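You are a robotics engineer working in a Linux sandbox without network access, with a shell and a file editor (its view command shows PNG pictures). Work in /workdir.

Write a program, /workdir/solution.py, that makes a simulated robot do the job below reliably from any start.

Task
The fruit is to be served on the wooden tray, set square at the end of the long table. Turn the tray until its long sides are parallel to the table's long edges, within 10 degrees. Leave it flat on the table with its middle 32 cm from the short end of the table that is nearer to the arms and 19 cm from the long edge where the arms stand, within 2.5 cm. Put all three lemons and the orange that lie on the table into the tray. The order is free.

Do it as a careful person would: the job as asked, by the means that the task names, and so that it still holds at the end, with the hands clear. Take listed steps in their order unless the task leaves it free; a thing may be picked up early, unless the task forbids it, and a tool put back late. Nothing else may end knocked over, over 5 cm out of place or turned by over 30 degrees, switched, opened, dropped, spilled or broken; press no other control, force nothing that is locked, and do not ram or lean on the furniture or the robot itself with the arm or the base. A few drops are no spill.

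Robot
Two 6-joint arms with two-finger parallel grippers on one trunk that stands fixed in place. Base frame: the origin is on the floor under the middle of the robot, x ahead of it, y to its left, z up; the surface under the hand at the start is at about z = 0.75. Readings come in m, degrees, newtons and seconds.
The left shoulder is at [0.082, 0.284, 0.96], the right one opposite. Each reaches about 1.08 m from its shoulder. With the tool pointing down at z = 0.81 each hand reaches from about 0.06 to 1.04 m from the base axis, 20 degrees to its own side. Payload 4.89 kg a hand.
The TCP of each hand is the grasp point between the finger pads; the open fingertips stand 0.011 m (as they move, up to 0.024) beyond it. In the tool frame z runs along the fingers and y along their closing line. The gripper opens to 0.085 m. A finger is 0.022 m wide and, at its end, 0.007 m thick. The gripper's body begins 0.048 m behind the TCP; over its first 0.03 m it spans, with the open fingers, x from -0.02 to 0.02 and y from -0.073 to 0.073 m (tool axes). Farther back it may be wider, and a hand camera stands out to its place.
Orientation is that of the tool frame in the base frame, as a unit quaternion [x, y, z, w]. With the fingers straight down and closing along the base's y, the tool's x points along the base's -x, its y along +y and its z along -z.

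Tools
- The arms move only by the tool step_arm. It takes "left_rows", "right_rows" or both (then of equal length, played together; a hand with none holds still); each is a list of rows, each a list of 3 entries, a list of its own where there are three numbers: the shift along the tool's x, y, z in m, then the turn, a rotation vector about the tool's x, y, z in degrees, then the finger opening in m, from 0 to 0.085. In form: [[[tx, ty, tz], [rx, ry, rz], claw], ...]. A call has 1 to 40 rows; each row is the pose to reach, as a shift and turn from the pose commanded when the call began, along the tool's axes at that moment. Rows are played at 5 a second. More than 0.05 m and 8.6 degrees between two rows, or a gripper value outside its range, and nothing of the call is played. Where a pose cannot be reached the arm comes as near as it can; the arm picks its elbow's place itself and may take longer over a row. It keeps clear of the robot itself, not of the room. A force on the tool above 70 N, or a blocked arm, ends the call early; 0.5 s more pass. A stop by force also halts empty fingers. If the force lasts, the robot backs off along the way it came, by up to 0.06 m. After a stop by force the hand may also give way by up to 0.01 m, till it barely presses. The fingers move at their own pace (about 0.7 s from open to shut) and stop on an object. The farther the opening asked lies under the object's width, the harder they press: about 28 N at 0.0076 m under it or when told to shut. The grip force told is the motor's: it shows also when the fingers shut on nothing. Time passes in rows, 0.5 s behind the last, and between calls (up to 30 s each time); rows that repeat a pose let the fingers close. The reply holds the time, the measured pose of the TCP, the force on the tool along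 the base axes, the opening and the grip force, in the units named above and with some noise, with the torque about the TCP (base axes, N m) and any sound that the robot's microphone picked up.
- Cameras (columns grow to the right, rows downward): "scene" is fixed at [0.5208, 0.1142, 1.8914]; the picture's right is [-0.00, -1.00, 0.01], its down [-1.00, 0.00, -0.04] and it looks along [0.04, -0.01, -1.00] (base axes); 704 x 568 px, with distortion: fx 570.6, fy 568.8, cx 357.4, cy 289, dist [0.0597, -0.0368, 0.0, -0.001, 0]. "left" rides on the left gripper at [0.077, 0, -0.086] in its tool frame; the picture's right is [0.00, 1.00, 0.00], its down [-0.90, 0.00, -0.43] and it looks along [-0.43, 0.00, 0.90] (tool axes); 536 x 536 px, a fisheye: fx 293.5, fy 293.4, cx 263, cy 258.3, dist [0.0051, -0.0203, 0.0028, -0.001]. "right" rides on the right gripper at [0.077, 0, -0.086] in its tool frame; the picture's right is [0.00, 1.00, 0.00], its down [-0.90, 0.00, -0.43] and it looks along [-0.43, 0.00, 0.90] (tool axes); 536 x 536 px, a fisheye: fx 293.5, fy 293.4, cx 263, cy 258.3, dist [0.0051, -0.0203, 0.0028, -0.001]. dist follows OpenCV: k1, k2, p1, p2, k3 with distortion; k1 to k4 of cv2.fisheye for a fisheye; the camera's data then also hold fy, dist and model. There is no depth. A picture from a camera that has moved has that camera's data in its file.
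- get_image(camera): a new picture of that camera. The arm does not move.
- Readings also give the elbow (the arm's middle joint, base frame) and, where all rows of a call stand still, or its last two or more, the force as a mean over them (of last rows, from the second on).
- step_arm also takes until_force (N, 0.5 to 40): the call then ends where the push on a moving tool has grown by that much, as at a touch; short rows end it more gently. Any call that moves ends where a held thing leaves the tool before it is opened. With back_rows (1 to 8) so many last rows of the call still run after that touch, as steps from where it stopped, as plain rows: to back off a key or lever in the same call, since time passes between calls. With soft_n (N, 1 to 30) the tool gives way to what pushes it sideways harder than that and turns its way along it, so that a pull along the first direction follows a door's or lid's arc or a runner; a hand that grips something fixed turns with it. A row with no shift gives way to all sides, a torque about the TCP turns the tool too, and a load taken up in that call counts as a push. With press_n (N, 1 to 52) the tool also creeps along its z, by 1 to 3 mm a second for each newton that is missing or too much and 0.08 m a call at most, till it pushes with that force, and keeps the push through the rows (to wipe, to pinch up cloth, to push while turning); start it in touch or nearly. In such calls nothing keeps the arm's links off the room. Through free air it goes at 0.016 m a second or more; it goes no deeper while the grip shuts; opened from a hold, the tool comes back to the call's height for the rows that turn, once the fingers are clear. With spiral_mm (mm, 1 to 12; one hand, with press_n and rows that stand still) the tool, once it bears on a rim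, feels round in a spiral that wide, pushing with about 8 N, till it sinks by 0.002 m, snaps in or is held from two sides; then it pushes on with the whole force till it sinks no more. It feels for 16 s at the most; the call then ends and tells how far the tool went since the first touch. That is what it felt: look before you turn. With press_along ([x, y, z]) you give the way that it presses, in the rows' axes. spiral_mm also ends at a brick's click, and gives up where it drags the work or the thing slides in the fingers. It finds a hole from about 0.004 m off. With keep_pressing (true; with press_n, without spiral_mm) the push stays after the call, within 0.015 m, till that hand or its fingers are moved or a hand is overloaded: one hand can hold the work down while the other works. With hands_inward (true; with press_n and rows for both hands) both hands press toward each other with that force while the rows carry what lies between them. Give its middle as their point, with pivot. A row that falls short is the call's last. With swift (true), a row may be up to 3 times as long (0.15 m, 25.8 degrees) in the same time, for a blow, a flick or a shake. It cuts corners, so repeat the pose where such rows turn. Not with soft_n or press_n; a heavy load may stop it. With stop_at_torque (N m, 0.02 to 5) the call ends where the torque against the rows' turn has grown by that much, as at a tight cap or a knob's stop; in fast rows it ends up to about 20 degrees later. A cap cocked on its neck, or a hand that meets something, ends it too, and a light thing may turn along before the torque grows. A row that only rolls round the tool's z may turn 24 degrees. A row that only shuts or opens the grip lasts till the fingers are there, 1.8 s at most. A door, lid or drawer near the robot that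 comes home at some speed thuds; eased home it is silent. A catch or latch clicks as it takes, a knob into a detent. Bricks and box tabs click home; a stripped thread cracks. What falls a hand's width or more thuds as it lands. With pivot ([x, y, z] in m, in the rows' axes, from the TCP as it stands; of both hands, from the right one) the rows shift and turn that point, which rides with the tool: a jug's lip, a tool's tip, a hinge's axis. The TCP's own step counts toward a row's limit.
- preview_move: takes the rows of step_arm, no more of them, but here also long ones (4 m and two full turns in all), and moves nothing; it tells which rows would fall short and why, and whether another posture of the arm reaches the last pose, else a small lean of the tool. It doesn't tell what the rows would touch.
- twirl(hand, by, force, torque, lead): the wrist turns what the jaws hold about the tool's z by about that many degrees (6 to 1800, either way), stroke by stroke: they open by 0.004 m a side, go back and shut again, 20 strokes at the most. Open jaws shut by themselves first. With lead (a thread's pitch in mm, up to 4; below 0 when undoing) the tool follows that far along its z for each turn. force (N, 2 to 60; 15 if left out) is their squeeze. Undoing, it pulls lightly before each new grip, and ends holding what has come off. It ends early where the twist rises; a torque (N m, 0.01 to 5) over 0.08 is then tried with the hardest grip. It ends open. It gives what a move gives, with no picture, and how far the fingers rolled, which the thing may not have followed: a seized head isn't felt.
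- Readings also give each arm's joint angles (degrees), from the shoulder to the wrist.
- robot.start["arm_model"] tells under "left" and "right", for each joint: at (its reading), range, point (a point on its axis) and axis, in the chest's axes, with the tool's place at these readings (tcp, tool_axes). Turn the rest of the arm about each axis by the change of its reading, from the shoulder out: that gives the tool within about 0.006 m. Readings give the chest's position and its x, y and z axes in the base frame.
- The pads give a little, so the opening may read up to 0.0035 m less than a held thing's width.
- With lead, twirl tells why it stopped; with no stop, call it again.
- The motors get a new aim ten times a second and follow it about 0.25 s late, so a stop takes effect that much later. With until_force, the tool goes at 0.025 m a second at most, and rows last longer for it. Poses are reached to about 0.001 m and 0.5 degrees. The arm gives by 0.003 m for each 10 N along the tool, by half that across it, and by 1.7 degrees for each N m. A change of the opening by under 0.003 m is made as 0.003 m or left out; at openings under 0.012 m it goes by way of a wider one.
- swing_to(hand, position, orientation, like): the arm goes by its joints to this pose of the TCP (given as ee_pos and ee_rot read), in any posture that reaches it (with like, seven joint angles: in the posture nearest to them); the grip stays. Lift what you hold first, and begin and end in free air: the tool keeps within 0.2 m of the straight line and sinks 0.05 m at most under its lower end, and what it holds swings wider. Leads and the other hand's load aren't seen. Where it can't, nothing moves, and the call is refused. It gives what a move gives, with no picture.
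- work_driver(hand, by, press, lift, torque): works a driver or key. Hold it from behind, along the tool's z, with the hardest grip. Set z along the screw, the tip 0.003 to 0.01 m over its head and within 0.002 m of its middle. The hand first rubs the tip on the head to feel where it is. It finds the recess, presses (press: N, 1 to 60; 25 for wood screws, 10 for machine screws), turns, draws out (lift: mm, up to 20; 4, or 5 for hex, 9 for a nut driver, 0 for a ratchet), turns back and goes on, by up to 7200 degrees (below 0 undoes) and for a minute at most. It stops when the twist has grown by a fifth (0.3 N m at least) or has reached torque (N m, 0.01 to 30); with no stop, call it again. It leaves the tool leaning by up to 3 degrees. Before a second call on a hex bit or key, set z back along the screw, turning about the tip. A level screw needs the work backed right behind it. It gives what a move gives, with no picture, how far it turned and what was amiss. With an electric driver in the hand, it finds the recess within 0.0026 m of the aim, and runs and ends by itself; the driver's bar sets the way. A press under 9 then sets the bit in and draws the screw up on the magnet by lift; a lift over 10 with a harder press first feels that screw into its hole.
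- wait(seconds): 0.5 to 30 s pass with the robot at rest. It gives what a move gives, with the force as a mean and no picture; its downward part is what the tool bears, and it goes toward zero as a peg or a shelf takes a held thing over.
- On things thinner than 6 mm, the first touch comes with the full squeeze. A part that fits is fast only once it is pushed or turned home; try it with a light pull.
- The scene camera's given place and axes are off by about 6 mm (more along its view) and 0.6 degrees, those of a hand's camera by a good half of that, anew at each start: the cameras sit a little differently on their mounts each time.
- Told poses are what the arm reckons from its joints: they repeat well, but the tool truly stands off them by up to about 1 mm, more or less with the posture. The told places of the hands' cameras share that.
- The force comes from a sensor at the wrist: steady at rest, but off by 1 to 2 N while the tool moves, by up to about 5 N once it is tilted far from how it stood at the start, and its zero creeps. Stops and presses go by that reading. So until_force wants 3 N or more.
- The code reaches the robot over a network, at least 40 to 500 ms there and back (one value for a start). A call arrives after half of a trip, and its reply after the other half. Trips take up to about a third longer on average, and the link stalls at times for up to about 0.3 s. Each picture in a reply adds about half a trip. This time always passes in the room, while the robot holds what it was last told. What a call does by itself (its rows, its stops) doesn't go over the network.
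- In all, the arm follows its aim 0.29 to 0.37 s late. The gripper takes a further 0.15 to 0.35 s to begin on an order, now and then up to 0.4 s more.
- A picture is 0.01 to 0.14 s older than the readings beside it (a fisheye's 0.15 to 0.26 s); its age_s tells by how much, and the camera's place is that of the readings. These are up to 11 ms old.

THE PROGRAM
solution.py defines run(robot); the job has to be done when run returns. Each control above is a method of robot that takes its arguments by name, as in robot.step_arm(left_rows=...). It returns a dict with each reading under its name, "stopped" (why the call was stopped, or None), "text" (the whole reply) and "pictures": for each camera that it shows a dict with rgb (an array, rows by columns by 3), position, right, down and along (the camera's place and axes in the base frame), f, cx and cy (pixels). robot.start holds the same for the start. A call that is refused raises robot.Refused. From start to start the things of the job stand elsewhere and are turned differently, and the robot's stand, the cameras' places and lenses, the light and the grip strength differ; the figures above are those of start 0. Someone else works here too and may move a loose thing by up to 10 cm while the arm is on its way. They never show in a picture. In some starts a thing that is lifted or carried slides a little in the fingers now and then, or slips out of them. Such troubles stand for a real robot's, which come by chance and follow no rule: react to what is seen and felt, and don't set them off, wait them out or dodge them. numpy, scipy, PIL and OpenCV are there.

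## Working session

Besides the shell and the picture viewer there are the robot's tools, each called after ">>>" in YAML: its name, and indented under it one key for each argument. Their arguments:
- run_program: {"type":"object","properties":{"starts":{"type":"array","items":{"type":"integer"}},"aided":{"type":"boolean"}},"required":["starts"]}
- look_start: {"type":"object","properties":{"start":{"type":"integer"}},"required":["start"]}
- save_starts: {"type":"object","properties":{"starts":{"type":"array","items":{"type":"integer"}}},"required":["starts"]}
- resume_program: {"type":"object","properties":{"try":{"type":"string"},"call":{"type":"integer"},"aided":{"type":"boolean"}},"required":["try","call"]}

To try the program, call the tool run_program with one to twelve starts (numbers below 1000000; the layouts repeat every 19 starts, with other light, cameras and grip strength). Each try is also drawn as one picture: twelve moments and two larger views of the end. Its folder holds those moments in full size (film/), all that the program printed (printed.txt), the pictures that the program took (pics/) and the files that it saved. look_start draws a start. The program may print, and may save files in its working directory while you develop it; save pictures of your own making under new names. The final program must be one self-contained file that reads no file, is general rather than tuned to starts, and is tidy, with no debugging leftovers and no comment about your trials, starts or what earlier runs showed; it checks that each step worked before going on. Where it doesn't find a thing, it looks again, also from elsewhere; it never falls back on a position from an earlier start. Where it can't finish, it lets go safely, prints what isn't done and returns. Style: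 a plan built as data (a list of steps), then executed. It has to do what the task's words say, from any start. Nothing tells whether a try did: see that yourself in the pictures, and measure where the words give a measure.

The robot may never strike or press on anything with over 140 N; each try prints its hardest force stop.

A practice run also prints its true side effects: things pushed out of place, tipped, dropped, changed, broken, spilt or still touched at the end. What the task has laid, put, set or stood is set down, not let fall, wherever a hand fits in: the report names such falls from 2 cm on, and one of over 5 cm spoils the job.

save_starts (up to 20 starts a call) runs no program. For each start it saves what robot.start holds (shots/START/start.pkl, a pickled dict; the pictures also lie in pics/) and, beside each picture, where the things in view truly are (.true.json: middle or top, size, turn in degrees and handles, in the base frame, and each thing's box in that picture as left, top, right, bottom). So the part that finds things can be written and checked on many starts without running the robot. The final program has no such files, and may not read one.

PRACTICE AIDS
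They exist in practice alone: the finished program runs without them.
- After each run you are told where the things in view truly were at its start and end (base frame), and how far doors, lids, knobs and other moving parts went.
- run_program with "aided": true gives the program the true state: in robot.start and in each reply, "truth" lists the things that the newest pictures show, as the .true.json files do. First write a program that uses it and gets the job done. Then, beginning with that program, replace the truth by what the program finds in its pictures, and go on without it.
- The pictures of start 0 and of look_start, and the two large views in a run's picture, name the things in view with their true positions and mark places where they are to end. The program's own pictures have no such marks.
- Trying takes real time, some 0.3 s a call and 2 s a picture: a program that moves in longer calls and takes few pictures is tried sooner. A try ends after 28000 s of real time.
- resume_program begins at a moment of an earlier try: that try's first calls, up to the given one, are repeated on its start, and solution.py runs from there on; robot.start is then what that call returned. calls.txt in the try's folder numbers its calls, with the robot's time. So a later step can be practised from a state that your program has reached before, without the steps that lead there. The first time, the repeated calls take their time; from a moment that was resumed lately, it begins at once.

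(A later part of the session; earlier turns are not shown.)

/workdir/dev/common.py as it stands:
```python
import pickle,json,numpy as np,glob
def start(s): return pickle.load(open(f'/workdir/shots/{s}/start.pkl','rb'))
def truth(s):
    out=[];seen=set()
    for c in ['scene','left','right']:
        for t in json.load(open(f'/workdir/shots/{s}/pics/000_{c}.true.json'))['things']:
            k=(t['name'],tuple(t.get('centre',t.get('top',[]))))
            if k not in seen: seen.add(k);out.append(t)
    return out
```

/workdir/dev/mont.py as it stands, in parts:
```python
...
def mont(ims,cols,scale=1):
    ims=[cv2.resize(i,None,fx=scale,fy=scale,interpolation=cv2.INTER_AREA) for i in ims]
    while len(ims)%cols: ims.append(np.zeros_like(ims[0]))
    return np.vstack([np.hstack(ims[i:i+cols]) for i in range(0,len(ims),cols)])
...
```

View /workdir/dev/m_left.png

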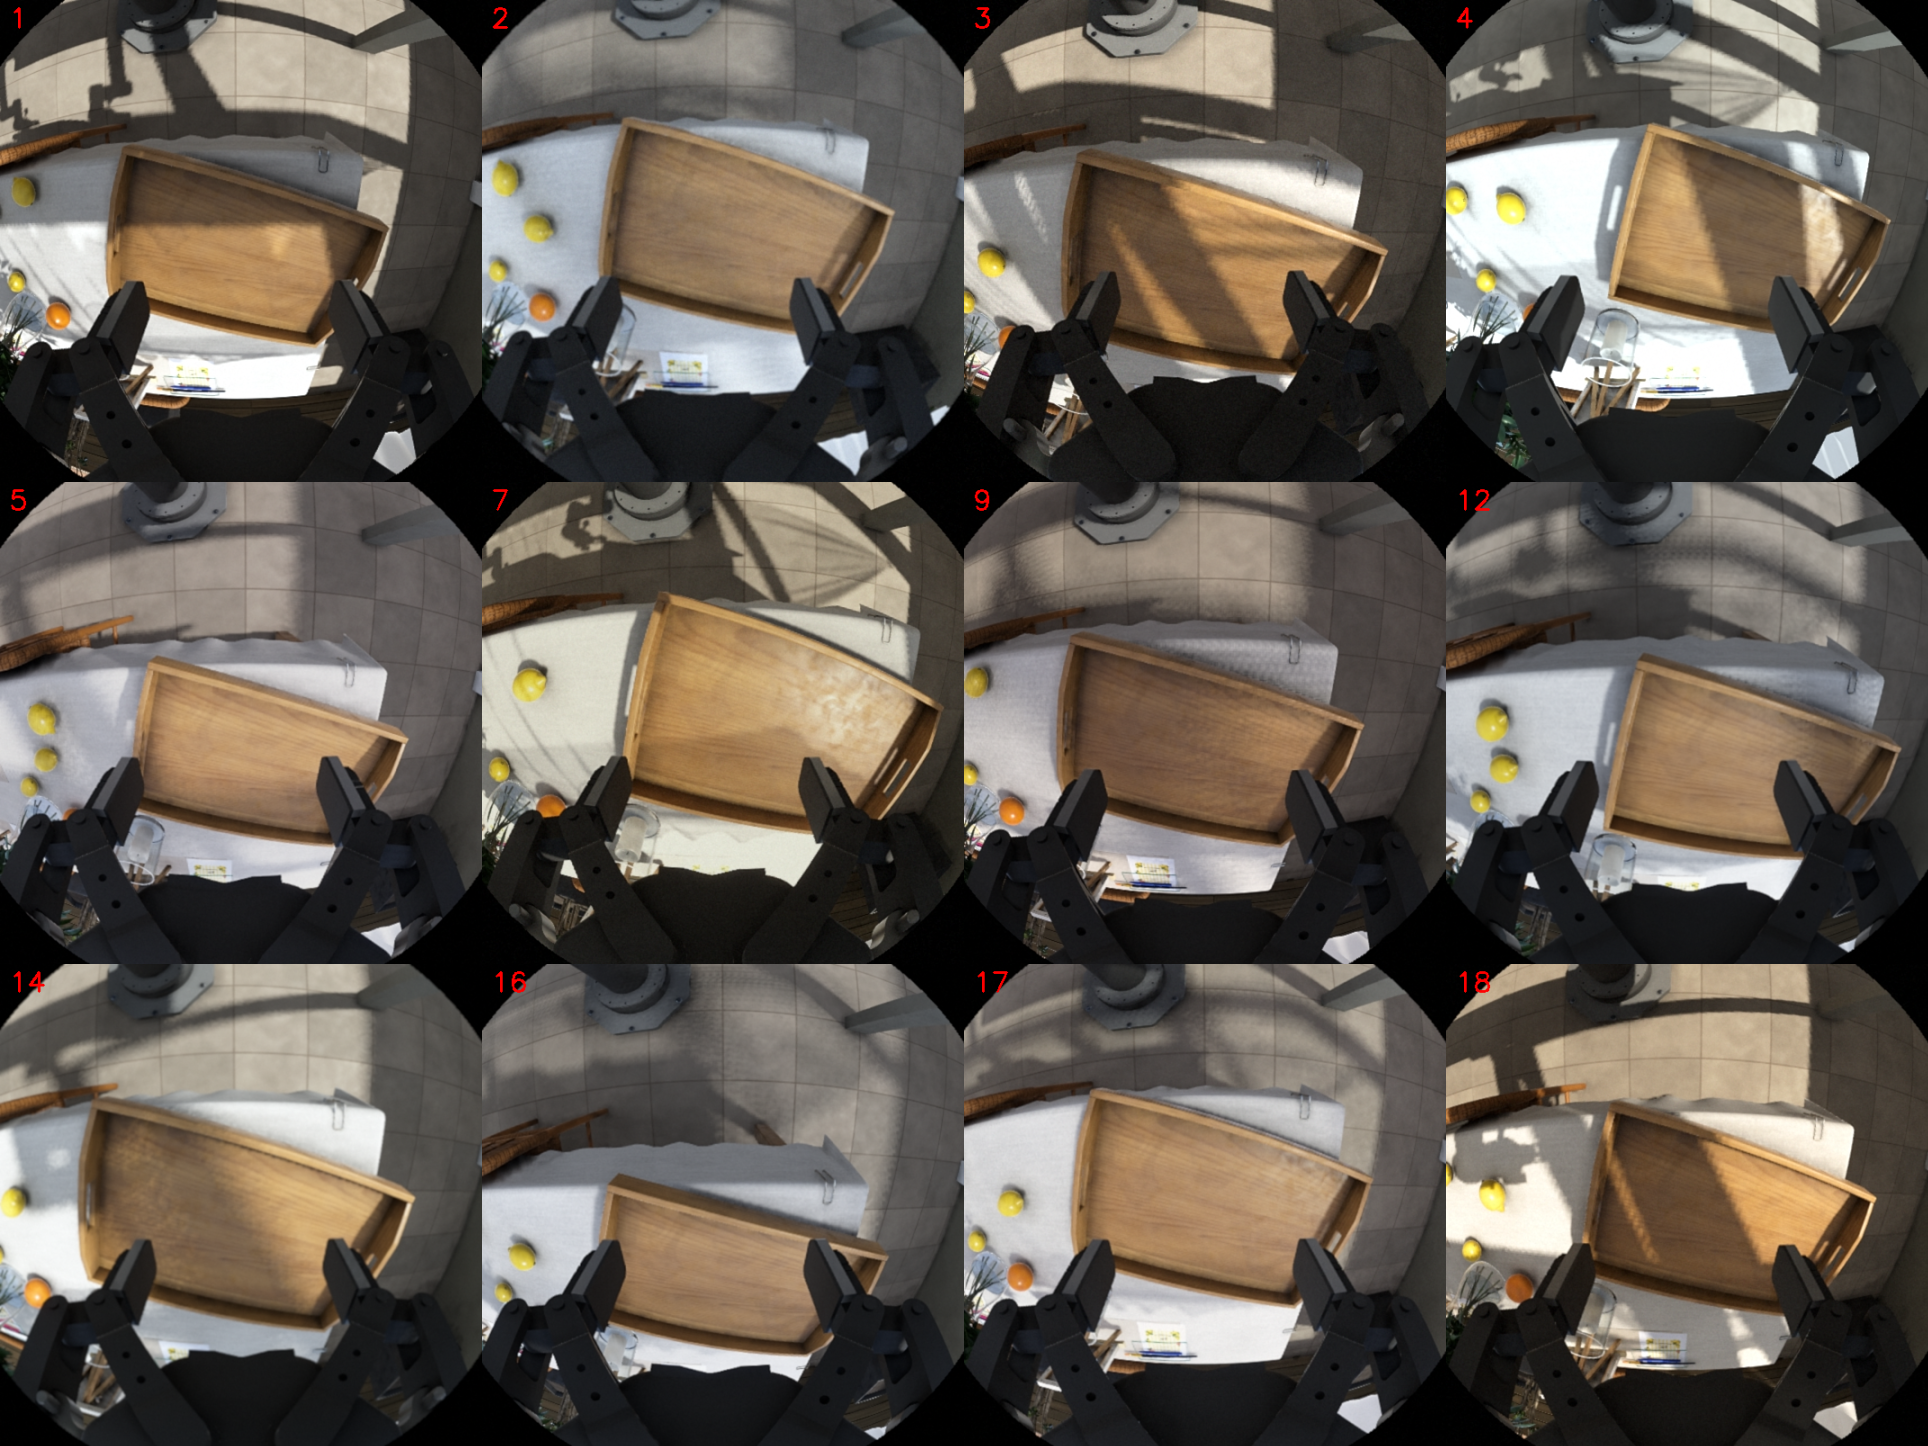

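View /workdir/dev/m_right.png

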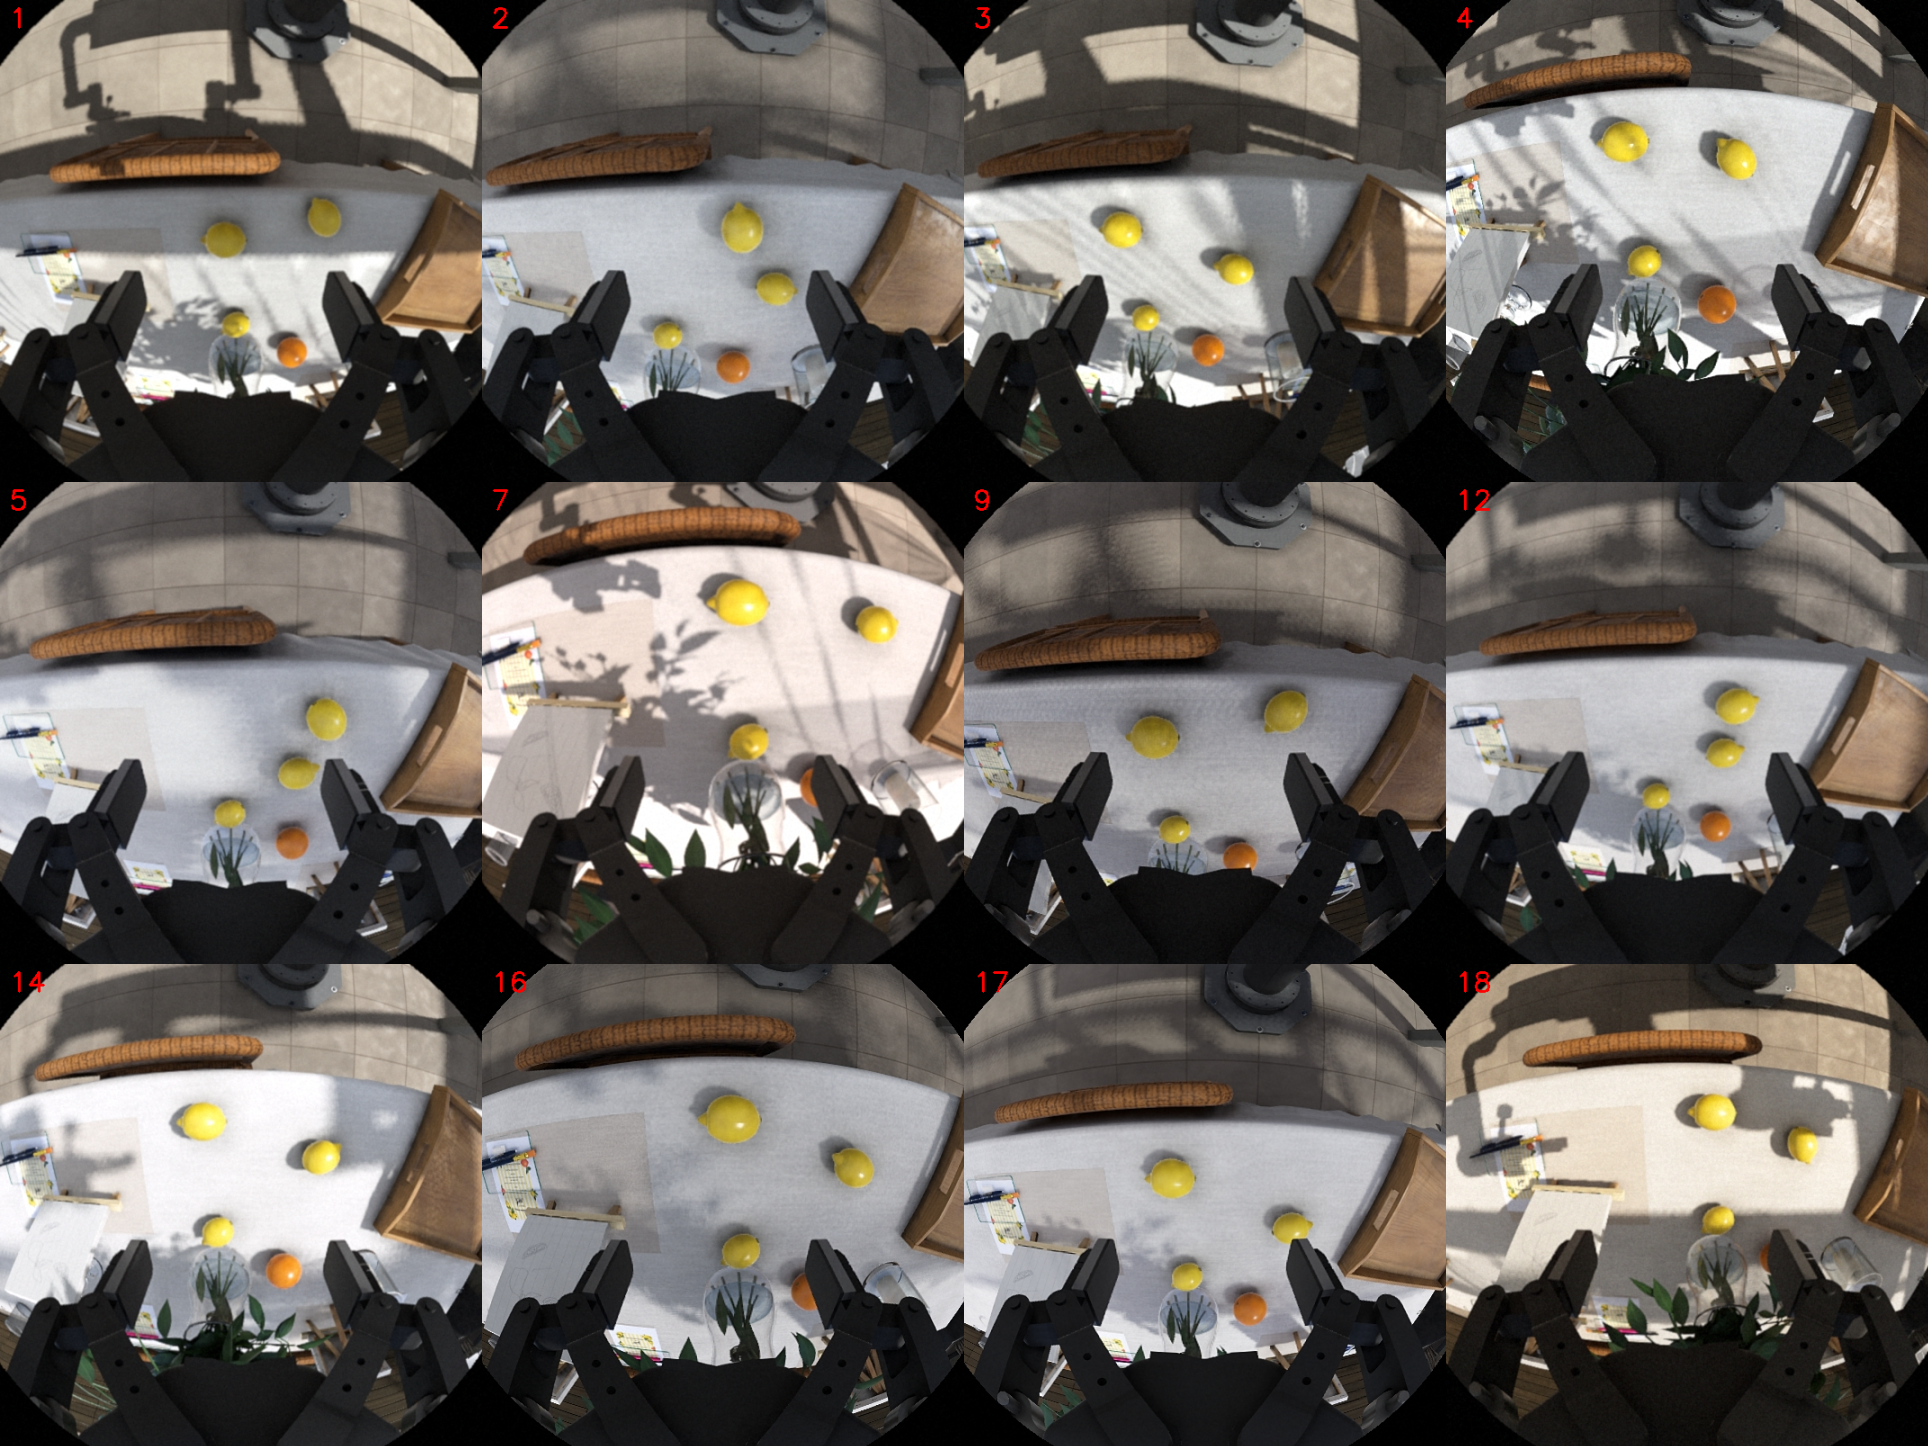

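```bash
cd /workdir; cat > dev/geo.py <<'E'
import numpy as np,cv2
def project(cam,P):
    P=np.asarray(P,float)
    d=P-cam['position']
    x=d@cam['right'];y=d@cam['down'];z=d@cam['along']
    k=cam['dist']
    if cam['model']=='fisheye':
        r=np.hypot(x,y)+1e-12;th=np.arctan2(r,z);t2=th*th
        s=th*(1+t2*(k[0]+t2*(k[1]+t2*(k[2]+t2*k[3]))))/r
        u=x*s;v=y*s;ok=th<1.15
    else:
        zz=np.maximum(z,1e-6);a=x/zz;b=y/zz;r2=a*a+b*b
        g=1+r2*(k[0]+r2*(k[1]+r2*k[4]))
        u=a*g+2*k[2]*a*b+k[3]*(r2+2*a*a);v=b*g+k[2]*(r2+2*b*b)+2*k[3]*a*b
        ok=(z>0.01)&(r2<1.3)
    u=u*cam['f']+cam['cx'];v=v*cam['fy']+cam['cy']
    h,w=cam['rgb'].shape[:2]
    ok&=(u>=0)&(u<=w-1)&(v>=0)&(v<=h-1)
    return u,v,ok
def rect(cam,z,x0,x1,y0,y1,res):
    xs=np.arange(x1,x0,-res);ys=np.arange(y1,y0,-res)
    P=np.stack(np.broadcast_arrays(xs[:,None],ys[None,:],z),-1)
    u,v,ok=project(cam,P)
    im=cv2.remap(cam['rgb'],u.astype('f4'),v.astype('f4'),cv2.INTER_LINEAR)
    im[~ok]=0
    return im
E
python3 - <<'E'
import sys; sys.path.insert(0,'dev')
from common import *; from geo import *; from mont import mont
ims=[]
for s in range(19):
    st=start(s);T=truth(s)
    te=[t for t in T if t['name']=='table end'][0]['top']
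    off=np.array([0.69-te[0],0.2-te[1],0])
    print(s,{c:(round(p['f']),p['cx'],p['cy'],p['rgb'].shape,p['model']) for c,p in st['pictures'].items()})
    if s in(0,2,3,5,7,8,12,13,16):
        cam=dict(st['pictures']['scene']);cam['position']=cam['position']+off
        im=rect(cam,0.75,0.35,1.3,-0.65,0.75,0.0022)
        f=lambda x,y:(int((0.75-y)/0.0022),int((1.3-x)/0.0022))
        cv2.line(im,f(0.52,0.61),f(0.52,-0.6),(255,0,0),1);cv2.line(im,f(0.52,0.61),f(1.3,0.61),(255,0,0),1)
        ims.append(im[...,::-1].copy())
cv2.imwrite('dev/a.png',mont(ims,3))
E
```

```text
0 {'scene': (571, 357.4, 289.0, (568, 704, 3), 'radial'), 'right': (294, 263.0, 258.3, (536, 536, 3), 'fisheye'), 'left': (294, 263.0, 258.3, (536, 536, 3), 'fisheye')}
1 {'scene': (634, 357.4, 289.0, (568, 704, 3), 'radial'), 'right': (294, 263.0, 258.3, (536, 536, 3), 'fisheye'), 'left': (294, 263.0, 258.3, (536, 536, 3), 'fisheye')}
2 {'scene': (566, 357.4, 289.0, (568, 704, 3), 'radial'), 'right': (294, 263.0, 258.3, (536, 536, 3), 'fisheye'), 'left': (294, 263.0, 258.3, (536, 536, 3), 'fisheye')}
3 {'scene': (416, 357.4, 289.0, (568, 704, 3), 'radial'), 'right': (294, 263.0, 258.3, (536, 536, 3), 'fisheye'), 'left': (294, 263.0, 258.3, (536, 536, 3), 'fisheye')}
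4 {'scene': (469, 357.4, 289.0, (568, 704, 3), 'radial'), 'right': (294, 263.0, 258.3, (536, 536, 3), 'fisheye'), 'left': (294, 263.0, 258.3, (536, 536, 3), 'fisheye')}
5 {'scene': (589, 357.4, 289.0, (568, 704, 3), 'radial'), 'right': (294, 263.0, 258.3, (536, 536, 3), 'fisheye'), 'left': (294, 263.0, 258.3, (536, 536, 3), 'fisheye')}
6 {'scene': (580, 357.4, 289.0, (568, 704, 3), 'radial'), 'right': (294, 263.0, 258.3, (536, 536, 3), 'fisheye'), 'left': (294, 263.0, 258.3, (536, 536, 3), 'fisheye')}
7 {'scene': (689, 357.4, 289.0, (568, 704, 3), 'radial'), 'right': (294, 263.0, 258.3, (536, 536, 3), 'fisheye'), 'left': (294, 263.0, 258.3, (536, 536, 3), 'fisheye')}
8 {'scene': (575, 357.4, 289.0, (568, 704, 3), 'radial'), 'right': (294, 263.0, 258.3, (536, 536, 3), 'fisheye'), 'left': (294, 263.0, 258.3, (536, 536, 3), 'fisheye')}
9 {'scene': (604, 357.4, 289.0, (568, 704, 3), 'radial'), 'right': (294, 263.0, 258.3, (536, 536, 3), 'fisheye'), 'left': (294, 263.0, 258.3, (536, 536, 3), 'fisheye')}
10 {'scene': (624, 357.4, 289.0, (568, 704, 3), 'radial'), 'right': (294, 263.0, 258.3, (536, 536, 3), 'fisheye'), 'left': (294, 263.0, 258.3, (536, 536, 3), 'fisheye')}
11 {'scene': (577, 357.4, 289.0, (568, 704, 3), 'radial'), 'right': (294, 263.0, 258.3, (536, 536, 3), 'fisheye'), 'left': (294, 263.0, 258.3, (536, 536, 3), 'fisheye')}
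12 {'scene': (462, 357.4, 289.0, (568, 704, 3), 'radial'), 'right': (294, 263.0, 258.3, (536, 536, 3), 'fisheye'), 'left': (294, 263.0, 258.3, (536, 536, 3), 'fisheye')}
13 {'scene': (622, 357.4, 289.0, (568, 704, 3), 'radial'), 'right': (294, 263.0, 258.3, (536, 536, 3), 'fisheye'), 'left': (294, 263.0, 258.3, (536, 536, 3), 'fisheye')}
14 {'scene': (497, 357.4, 289.0, (568, 704, 3), 'radial'), 'right': (294, 263.0, 258.3, (536, 536, 3), 'fisheye'), 'left': (294, 263.0, 258.3, (536, 536, 3), 'fisheye')}
15 {'scene': (589, 357.4, 289.0, (568, 704, 3), 'radial'), 'right': (294, 263.0, 258.3, (536, 536, 3), 'fisheye'), 'left': (294, 263.0, 258.3, (536, 536, 3), 'fisheye')}
16 {'scene': (462, 357.4, 289.0, (568, 704, 3), 'radial'), 'right': (294, 263.0, 258.3, (536, 536, 3), 'fisheye'), 'left': (294, 263.0, 258.3, (536, 536, 3), 'fisheye')}
17 {'scene': (453, 357.4, 289.0, (568, 704, 3), 'radial'), 'right': (294, 263.0, 258.3, (536, 536, 3), 'fisheye'), 'left': (294, 263.0, 258.3, (536, 536, 3), 'fisheye')}
18 {'scene': (463, 357.4, 289.0, (568, 704, 3), 'radial'), 'right': (294, 263.0, 258.3, (536, 536, 3), 'fisheye'), 'left': (294, 263.0, 258.3, (536, 536, 3), 'fisheye')}
```

View /workdir/dev/a.png

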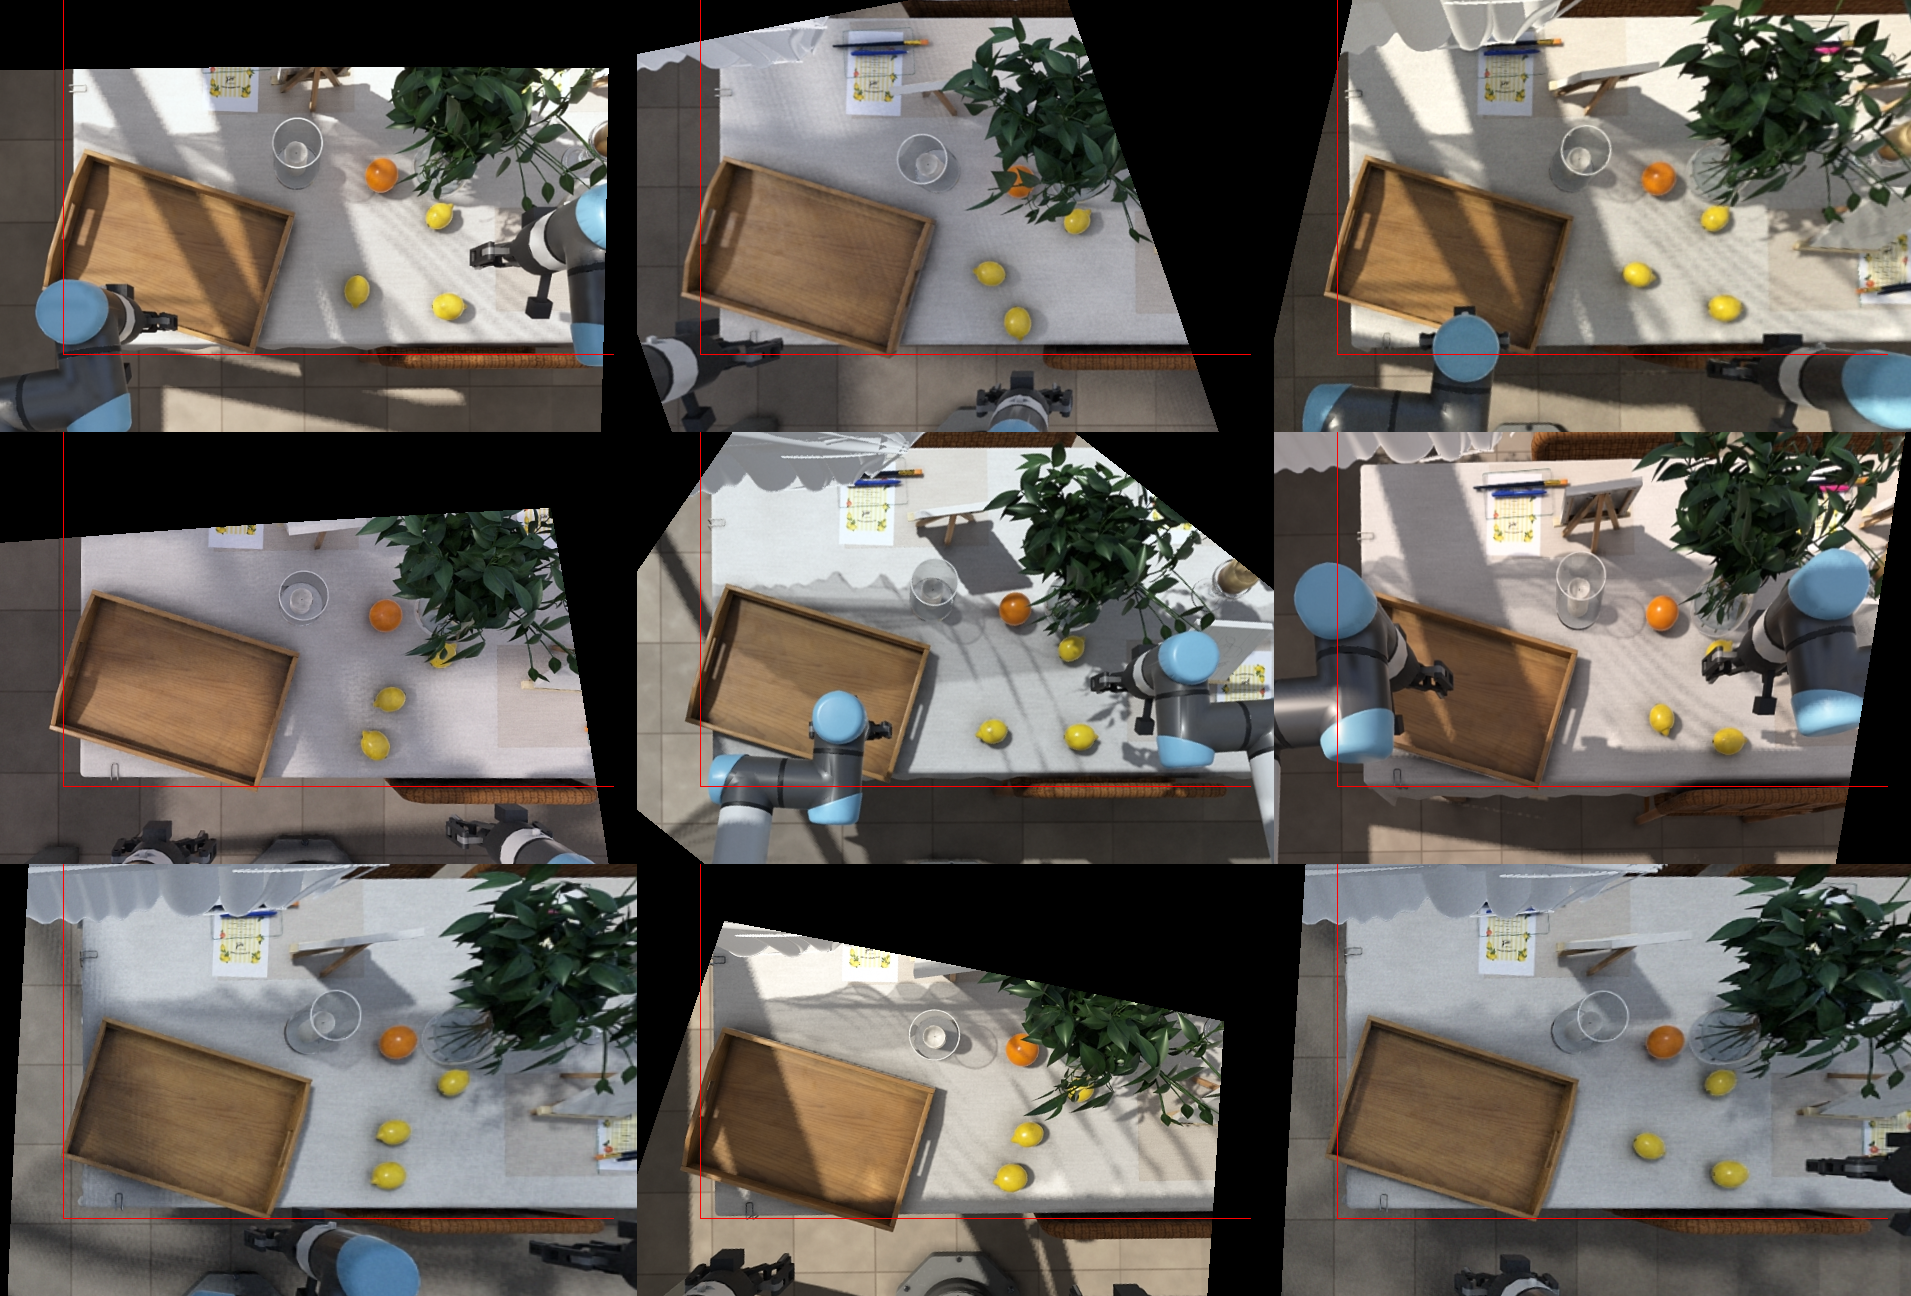

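```bash
cd /workdir; python3 - <<'E'
import sys; sys.path.insert(0,'dev')
from common import *; from geo import *; from mont import mont
ims=[]
for s,c in [(7,'left'),(17,'left'),(8,'left'),(6,'left'),(16,'left'),(10,'scene')]:
    st=start(s);T=truth(s)
    te=[t for t in T if t['name']=='table end'][0]['top']
    off=np.array([0.69-te[0],0.2-te[1],0])
    cam=dict(st['pictures'][c]);cam['position']=cam['position']+off
    r=0.001
    im=rect(cam,0.75,0.4,0.95,0.1,0.72,r)
    f=lambda x,y:(int(round((0.72-y)/r)),int(round((0.95-x)/r)))
    cv2.line(im,f(0.52,0.61),f(0.52,-0.6),(255,0,0),1);cv2.line(im,f(0.52,0.61),f(1.3,0.61),(255,0,0),1)
    cv2.line(im,f(0.54,0.575),f(0.54,-0.6),(0,255,0),1);cv2.line(im,f(0.54,0.575),f(1.3,0.575),(0,255,0),1)
    cv2.putText(im,f'{s} {np.round(cam["position"],2)}',(10,30),0,0.7,(255,0,0),2)
    ims.append(im[...,::-1].copy())
cv2.imwrite('dev/a.png',mont(ims,3))
E
```

```text
(no output)
```

View /workdir/dev/a.png

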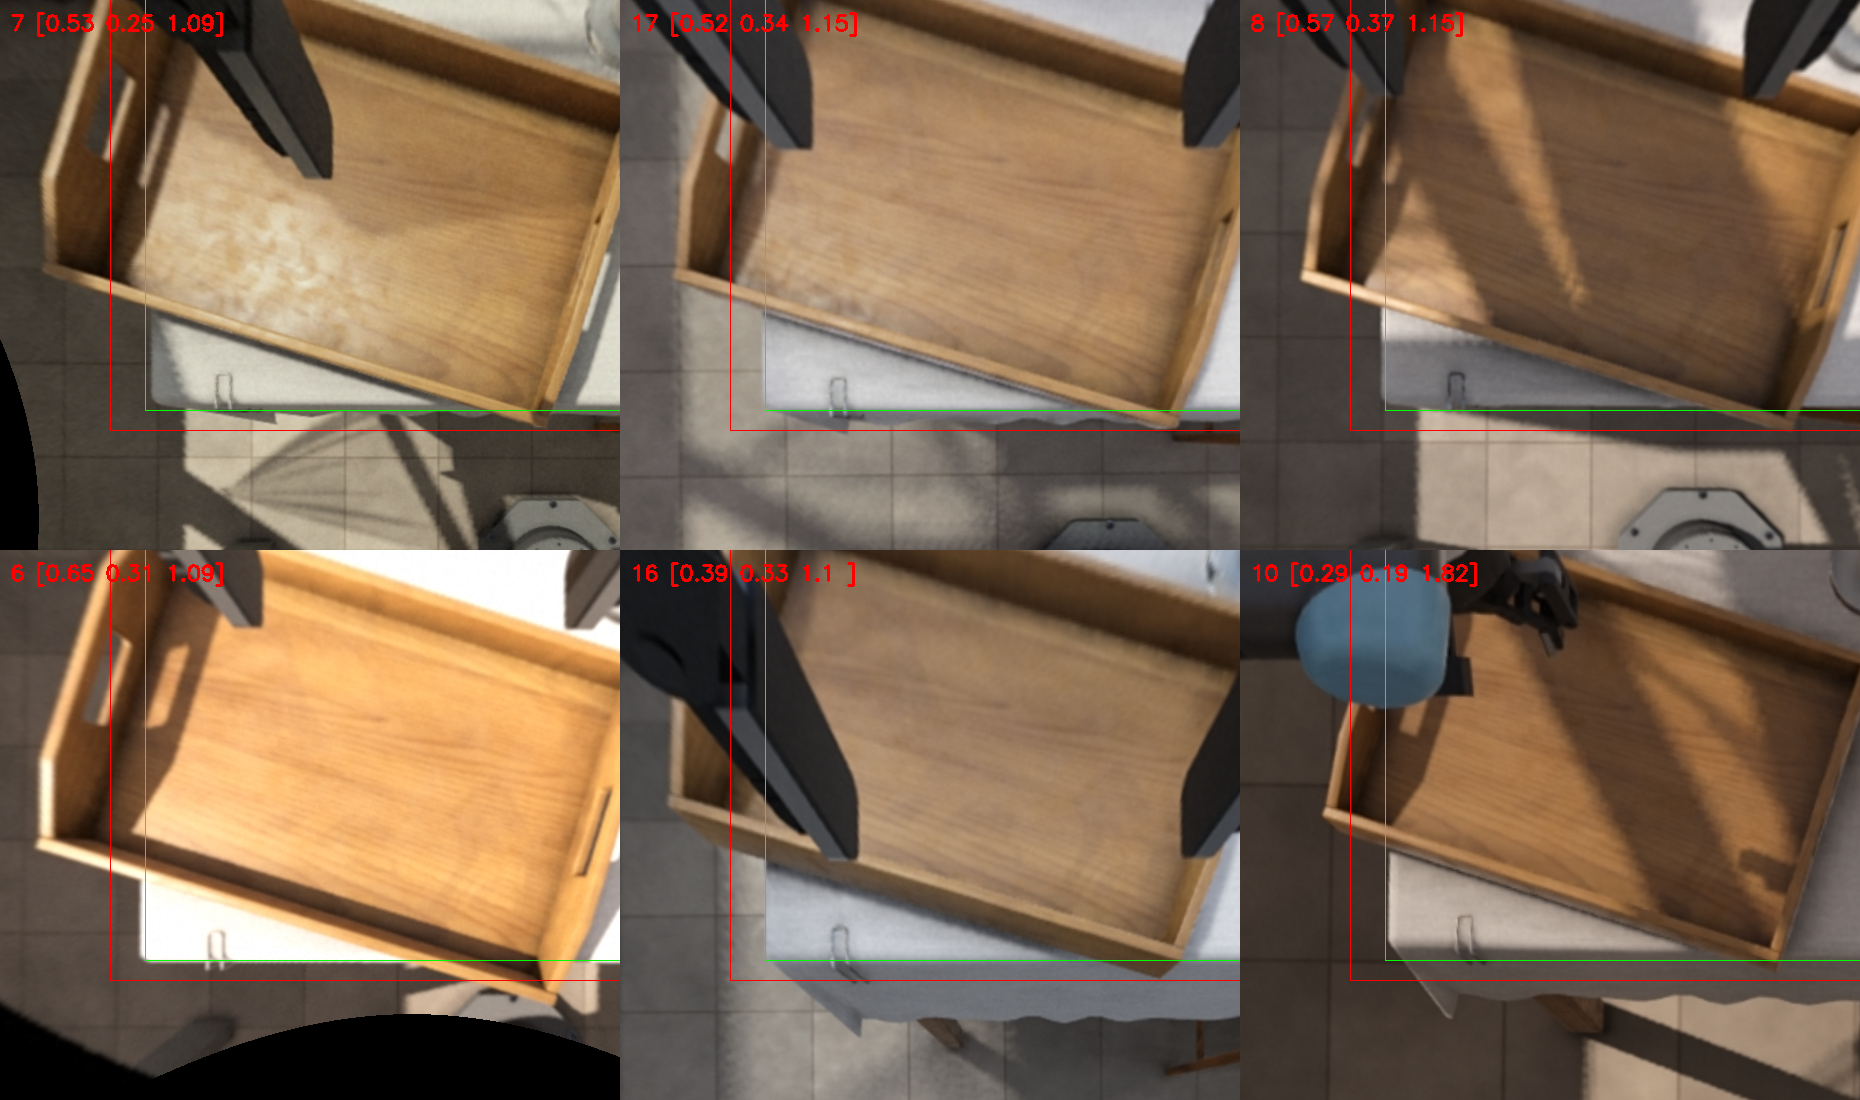

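```bash
cd /workdir; cat > dev/base.py <<'E'
import numpy as np, pickle
from scipy.spatial.transform import Rotation as Rot, Slerp
DOWN=np.diag([-1.,1,-1])
def ori(az=0,tilt=0,roll=0):
    return Rot.from_euler('z',az,degrees=True).as_matrix()@Rot.from_euler('y',-tilt,degrees=True).as_matrix()@DOWN@Rot.from_euler('z',roll,degrees=True).as_matrix()
class X:
    def __init__(s,robot):
        s.r=robot;s.last=robot.start;s.gap={'left':.085,'right':.085};s.shots=[]
    def pose(s,h): return np.array(s.last[h+'_ee_pos']),Rot.from_quat(s.last[h+'_ee_rot']).as_matrix()
    def rows(s,h,p,R,n,gap):
        p0,R0=s.pose(h);d=R0.T@(np.array(p)-p0);w=Rot.from_matrix(R0.T@R).as_rotvec(degrees=True)
        return [[list(map(float,d*k/n)),list(map(float,w*k/n)),gap] for k in range(1,n+1)]
    def go(s,step=0.04,gap=None,**kw):
        t={h:kw.pop(h) for h in('left','right') if h in kw}
        n=1
        for h,(p,R) in t.items():
            p0,R0=s.pose(h)
            n=max(n,int(np.ceil(np.linalg.norm(p-p0)/step)),int(np.ceil(np.degrees(Rot.from_matrix(R0.T@R).magnitude())/8)))
            if gap is not None:s.gap[h]=gap
        s.last=s.r.step_arm(**{h+'_rows':s.rows(h,p,R,n,s.gap[h]) for h,(p,R) in t.items()},**kw)
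        for h,(p,R) in t.items():
            print(h,np.round(p,3),'->',s.last[h+'_ee_pos'],s.last[h+'_ft_force'],s.last[h+'_finger_gap'],s.last[h+'_grasp_force'],s.last['stopped'],list(s.last.get('pictures',{})),s.last['time'])
        return s.last
    def shot(s,c,tag=''):
        r=s.r.get_image(camera=c);s.shots.append((tag,c,r['pictures'][c],{k:v for k,v in r.items() if k!='pictures'}))
        return r
    def save(s): pickle.dump(s.shots,open('shots.pkl','wb'))
E
cat dev/base.py > solution.py; cat >> solution.py <<'E'
def run(robot):
    x=X(robot);A=np.array
    r=x.go(left=(A([.66,.42,1.05]),ori()),right=(A([.60,-.2,1.05]),ori()))
    print(r['text']);print(r.keys())
    r=x.shot('left');print(r['text'],r.keys())
    x.go(right=(A([.62,-.2,1.02]),ori(0,30)));x.shot('right')
    x.go(right=(A([.62,-.1,1.0]),ori(-20,45)));x.shot('right')
    x.go(right=(A([.66,-.1,.95]),ori(-20,45)));x.shot('right')
    x.go(right=(A([.66,-.25,.97]),ori(0,45)));x.shot('right')
    x.go(right=(A([.55,-.3,1.05]),ori(0,0)))
    x.go(left=(A([.75,.2,1.0]),ori(-70,45)));x.shot('left')
    x.go(left=(A([.85,.25,.97]),ori(-90,50)));x.shot('left')
    x.go(left=(A([.65,.1,.95]),ori(-45,50)));x.shot('left')
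    x.go(left=(A([.7,.62,1.0]),ori(0,0)));x.shot('left')
    x.go(left=(A([.6,.7,.95]),ori(0,0)),gap=0);x.shot('left')
    # touch the end from outside and from above
    x.go(left=(A([.56,.66,.80]),ori()))
    x.go(left=(A([.56,.66,.755]),ori()),until_force=4)
    x.go(left=(A([.56,.56,.755]),ori()),until_force=4);x.shot('left')
    x.go(left=(A([.56,.66,.755]),ori()))
    x.go(left=(A([.56,.66,.80]),ori()))
    x.go(left=(A([.565,.55,.80]),ori()))
    x.go(left=(A([.565,.55,.75]),ori()),until_force=4)
    x.go(left=(A([.565,.55,.82]),ori()))
    x.go(left=(A([.47,.45,.82]),ori()))
    x.go(left=(A([.47,.45,.755]),ori()),until_force=4)
    x.go(left=(A([.56,.45,.755]),ori()),until_force=4);x.shot('left')
    x.go(left=(A([.47,.45,.755]),ori()))
    x.go(left=(A([.47,.45,1.0]),ori()))
    x.shot('scene')
    x.save()
E
```

```text
(no output)
```

>>> run_program:
  starts: [0]
  aided: true

```text
start 0: the program ran to its end; ended at 49 s after 37 calls; force stops 0; side effects: none; picture: runs/003_start0/film.png
truly, at the start (base frame, m): wooden tray middle [0.737, 0.36, 0.783], turned -107.0 degrees; table end top [0.69, 0.2, 0.75], turned -90.0 degrees; lemon middle [0.816, -0.216, 0.775], turned -50.0 degrees; tray top [0.737, 0.36, 0.761], turned -107.0 degrees; lemon middle [0.652, -0.036, 0.776], turned 176.0 degrees; lemon middle [0.62, -0.234, 0.778], turned -90.0 degrees; orange middle [0.897, -0.089, 0.784], turned -123.0 degrees; tied ruscus bunch middle [0.942, -0.196, 1.038], turned -90.0 degrees; sketched canvas middle [0.781, -0.467, 0.891], turned -94.0 degrees; table easel middle [0.774, -0.462, 0.855], turned -94.0 degrees; easel back leg middle [0.816, -0.465, 0.85], turned to 26.0 degrees (shut 0.0, open 26.0); glass vase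 middle [0.911, -0.213, 0.842], turned -90.0 degrees; linen placemat middle [0.725, -0.502, 0.751], its own corners [[0.611, -0.343, 0.751], [0.613, -0.663, 0.751], [0.839, -0.661, 0.751], [0.837, -0.341, 0.751]], 100% lying open; half burnt candle middle [0.935, -0.522, 0.892], turned -70.0 degrees
truly, at the end (base frame, m): wooden tray middle [0.737, 0.36, 0.783], turned -107.0 degrees; table end top [0.69, 0.2, 0.75], turned -90.0 degrees; lemon middle [0.816, -0.216, 0.775], turned -50.0 degrees; tray top [0.737, 0.36, 0.761], turned -107.0 degrees; lemon middle [0.652, -0.036, 0.776], turned 176.0 degrees; lemon middle [0.62, -0.234, 0.778], turned -90.0 degrees; orange middle [0.897, -0.089, 0.784], turned -123.0 degrees; sketched canvas middle [0.781, -0.467, 0.891], turned -94.0 degrees; table easel middle [0.774, -0.462, 0.855], turned -94.0 degrees; easel back leg middle [0.816, -0.465, 0.85], turned to 26.0 degrees (shut 0.0, open 26.0); linen placemat middle [0.725, -0.502, 0.751], its own corners [[0.611, -0.343, 0.751], [0.613, -0.663, 0.751], [0.839, -0.661, 0.751], [0.837, -0.341, 0.751]], 100% lying open; tied ruscus bunch middle [0.942, -0.196, 1.038], turned -90.0 degrees; glass vase middle [0.911, -0.213, 0.842], turned -90.0 degrees; paper slip middle [0.642, -0.622, 0.755], its own corners [[0.636, -0.602, 0.756], [0.636, -0.641, 0.755], [0.649, -0.641, 0.755], [0.649, -0.602, 0.756]], 100% lying open; flat paint brush middle [0.666, -0.632, 0.76], turned 97.0 degrees; glass palette middle [0.671, -0.616, 0.753], turned -88.0 degrees
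truly, parts that move: easel back leg turns from 0 (shut) to 26 (open) degrees: 26 at the start, 14.5 to 26 on the way, 26 at the end; easel back leg turns from 0 (shut) to 26 (open) degrees: 26 at the start, 26 to 26 on the way, 26 at the end; wing nut turns from -180 (shut) to 0 (open) degrees: -0 at the start, -0 to -0 on the way, -0 at the end; easel back leg turns from 0 (shut) to 26 (open) degrees: 14.5 at the start, 14.5 to 14.5 on the way, 14.5 at the end
None [] 3.0
right [ 0.62 -0.1   1.  ] -> [0.6199, -0.0995, 0.9988] [-1.1, -0.8, 0.6] 0.0851 0.1 None [] 4.7
right [ 0.66 -0.1   0.95] -> [0.6606, -0.1007, 0.9504] [-1.7, -1.2, 0.9] 0.0851 0.1 None [] 6.0
right [ 0.66 -0.25  0.97] -> [0.6591, -0.25, 0.9701] [-1.2, -1.0, -0.3] 0.0851 0.1 None [] 7.6
right [ 0.55 -0.3   1.05] -> [0.5501, -0.2997, 1.0496] [0.1, 0.9, -0.4] 0.0851 0.1 None [] 9.7
left [0.75 0.2  1.  ] -> [0.7503, 0.1993, 0.9997] [-2.1, 0.3, 1.4] 0.0851 0.1 None [] 12.6
left [0.85 0.25 0.97] -> [0.8497, 0.2509, 0.9699] [-3.1, 0.6, 1.2] 0.0851 0.1 None [] 14.2
left [0.65 0.1  0.95] -> [0.6506, 0.0991, 0.9499] [-2.0, 0.1, 1.3] 0.0851 0.1 None [] 16.4
left [0.7  0.62 1.  ] -> [0.7013, 0.6196, 0.9995] [0.0, -0.4, -0.4] 0.0851 0.1 None [] 20.1
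left [0.6  0.7  0.95] -> [0.5998, 0.6999, 0.9506] [0.2, -0.4, 0.5] 0.0 21.3 None [] 21.9
left [0.56 0.66 0.8 ] -> [0.5604, 0.6599, 0.8006] [-0.1, -0.1, 0.4] 0.0 20.9 None [] 23.7
left [0.56  0.66  0.755] -> [0.5602, 0.6597, 0.7548] [0.0, -0.3, 0.6] 0.0 20.8 None [] 26.3
left [0.56  0.56  0.755] -> [0.5598, 0.5924, 0.7541] [-0.4, 1.2, -0.1] 0.0 20.8 stopped in row 3 (left hand): the force on the tool changed by as much as was asked; the commanded pose now lies on the row's line, as far along as the tool got [] 30.0
left [0.56  0.66  0.755] -> [0.5594, 0.6603, 0.7549] [0.1, -0.4, 0.0] 0.0 21.0 None [] 31.3
left [0.56 0.66 0.8 ] -> [0.5594, 0.659, 0.8002] [0.0, 0.1, -0.3] 0.0 21.6 None [] 32.4
left [0.565 0.55  0.8  ] -> [0.5649, 0.5508, 0.8003] [-0.3, -0.2, 0.3] 0.0 21.1 None [] 33.7
left [0.565 0.55  0.75 ] -> [0.5648, 0.55, 0.7739] [0.3, 0.1, 0.9] 0.0 21.4 stopped in row 2 (left hand): the force on the tool changed by as much as was asked; the commanded pose now lies on the row's line, as far along as the tool got [] 35.8
left [0.565 0.55  0.82 ] -> [0.5652, 0.5501, 0.8196] [0.1, -0.5, 0.1] 0.0 21.4 None [] 36.9
left [0.47 0.45 0.82] -> [0.4701, 0.4494, 0.8204] [0.2, -0.1, 0.2] 0.0 21.4 None [] 38.5
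left [0.47  0.45  0.755] -> [0.4701, 0.4503, 0.7551] [0.3, -0.3, 0.6] 0.0 20.9 None [] 41.8
left [0.56  0.45  0.755] -> [0.531, 0.4503, 0.7547] [-1.1, 0.1, -0.1] 0.0 21.1 stopped in row 3 (left hand): the force on the tool changed by as much as was asked; the commanded pose now lies on the row's line, as far along as the tool got [] 45.3
left [0.47  0.45  0.755] -> [0.4702, 0.4503, 0.7554] [-0.1, -0.4, 0.0] 0.0 21.1 None [] 46.5
left [0.47 0.45 1.  ] -> [0.4696, 0.4499, 1.0002] [0.0, -0.1, 0.3] 0.0 21.0 None [] 48.7
```

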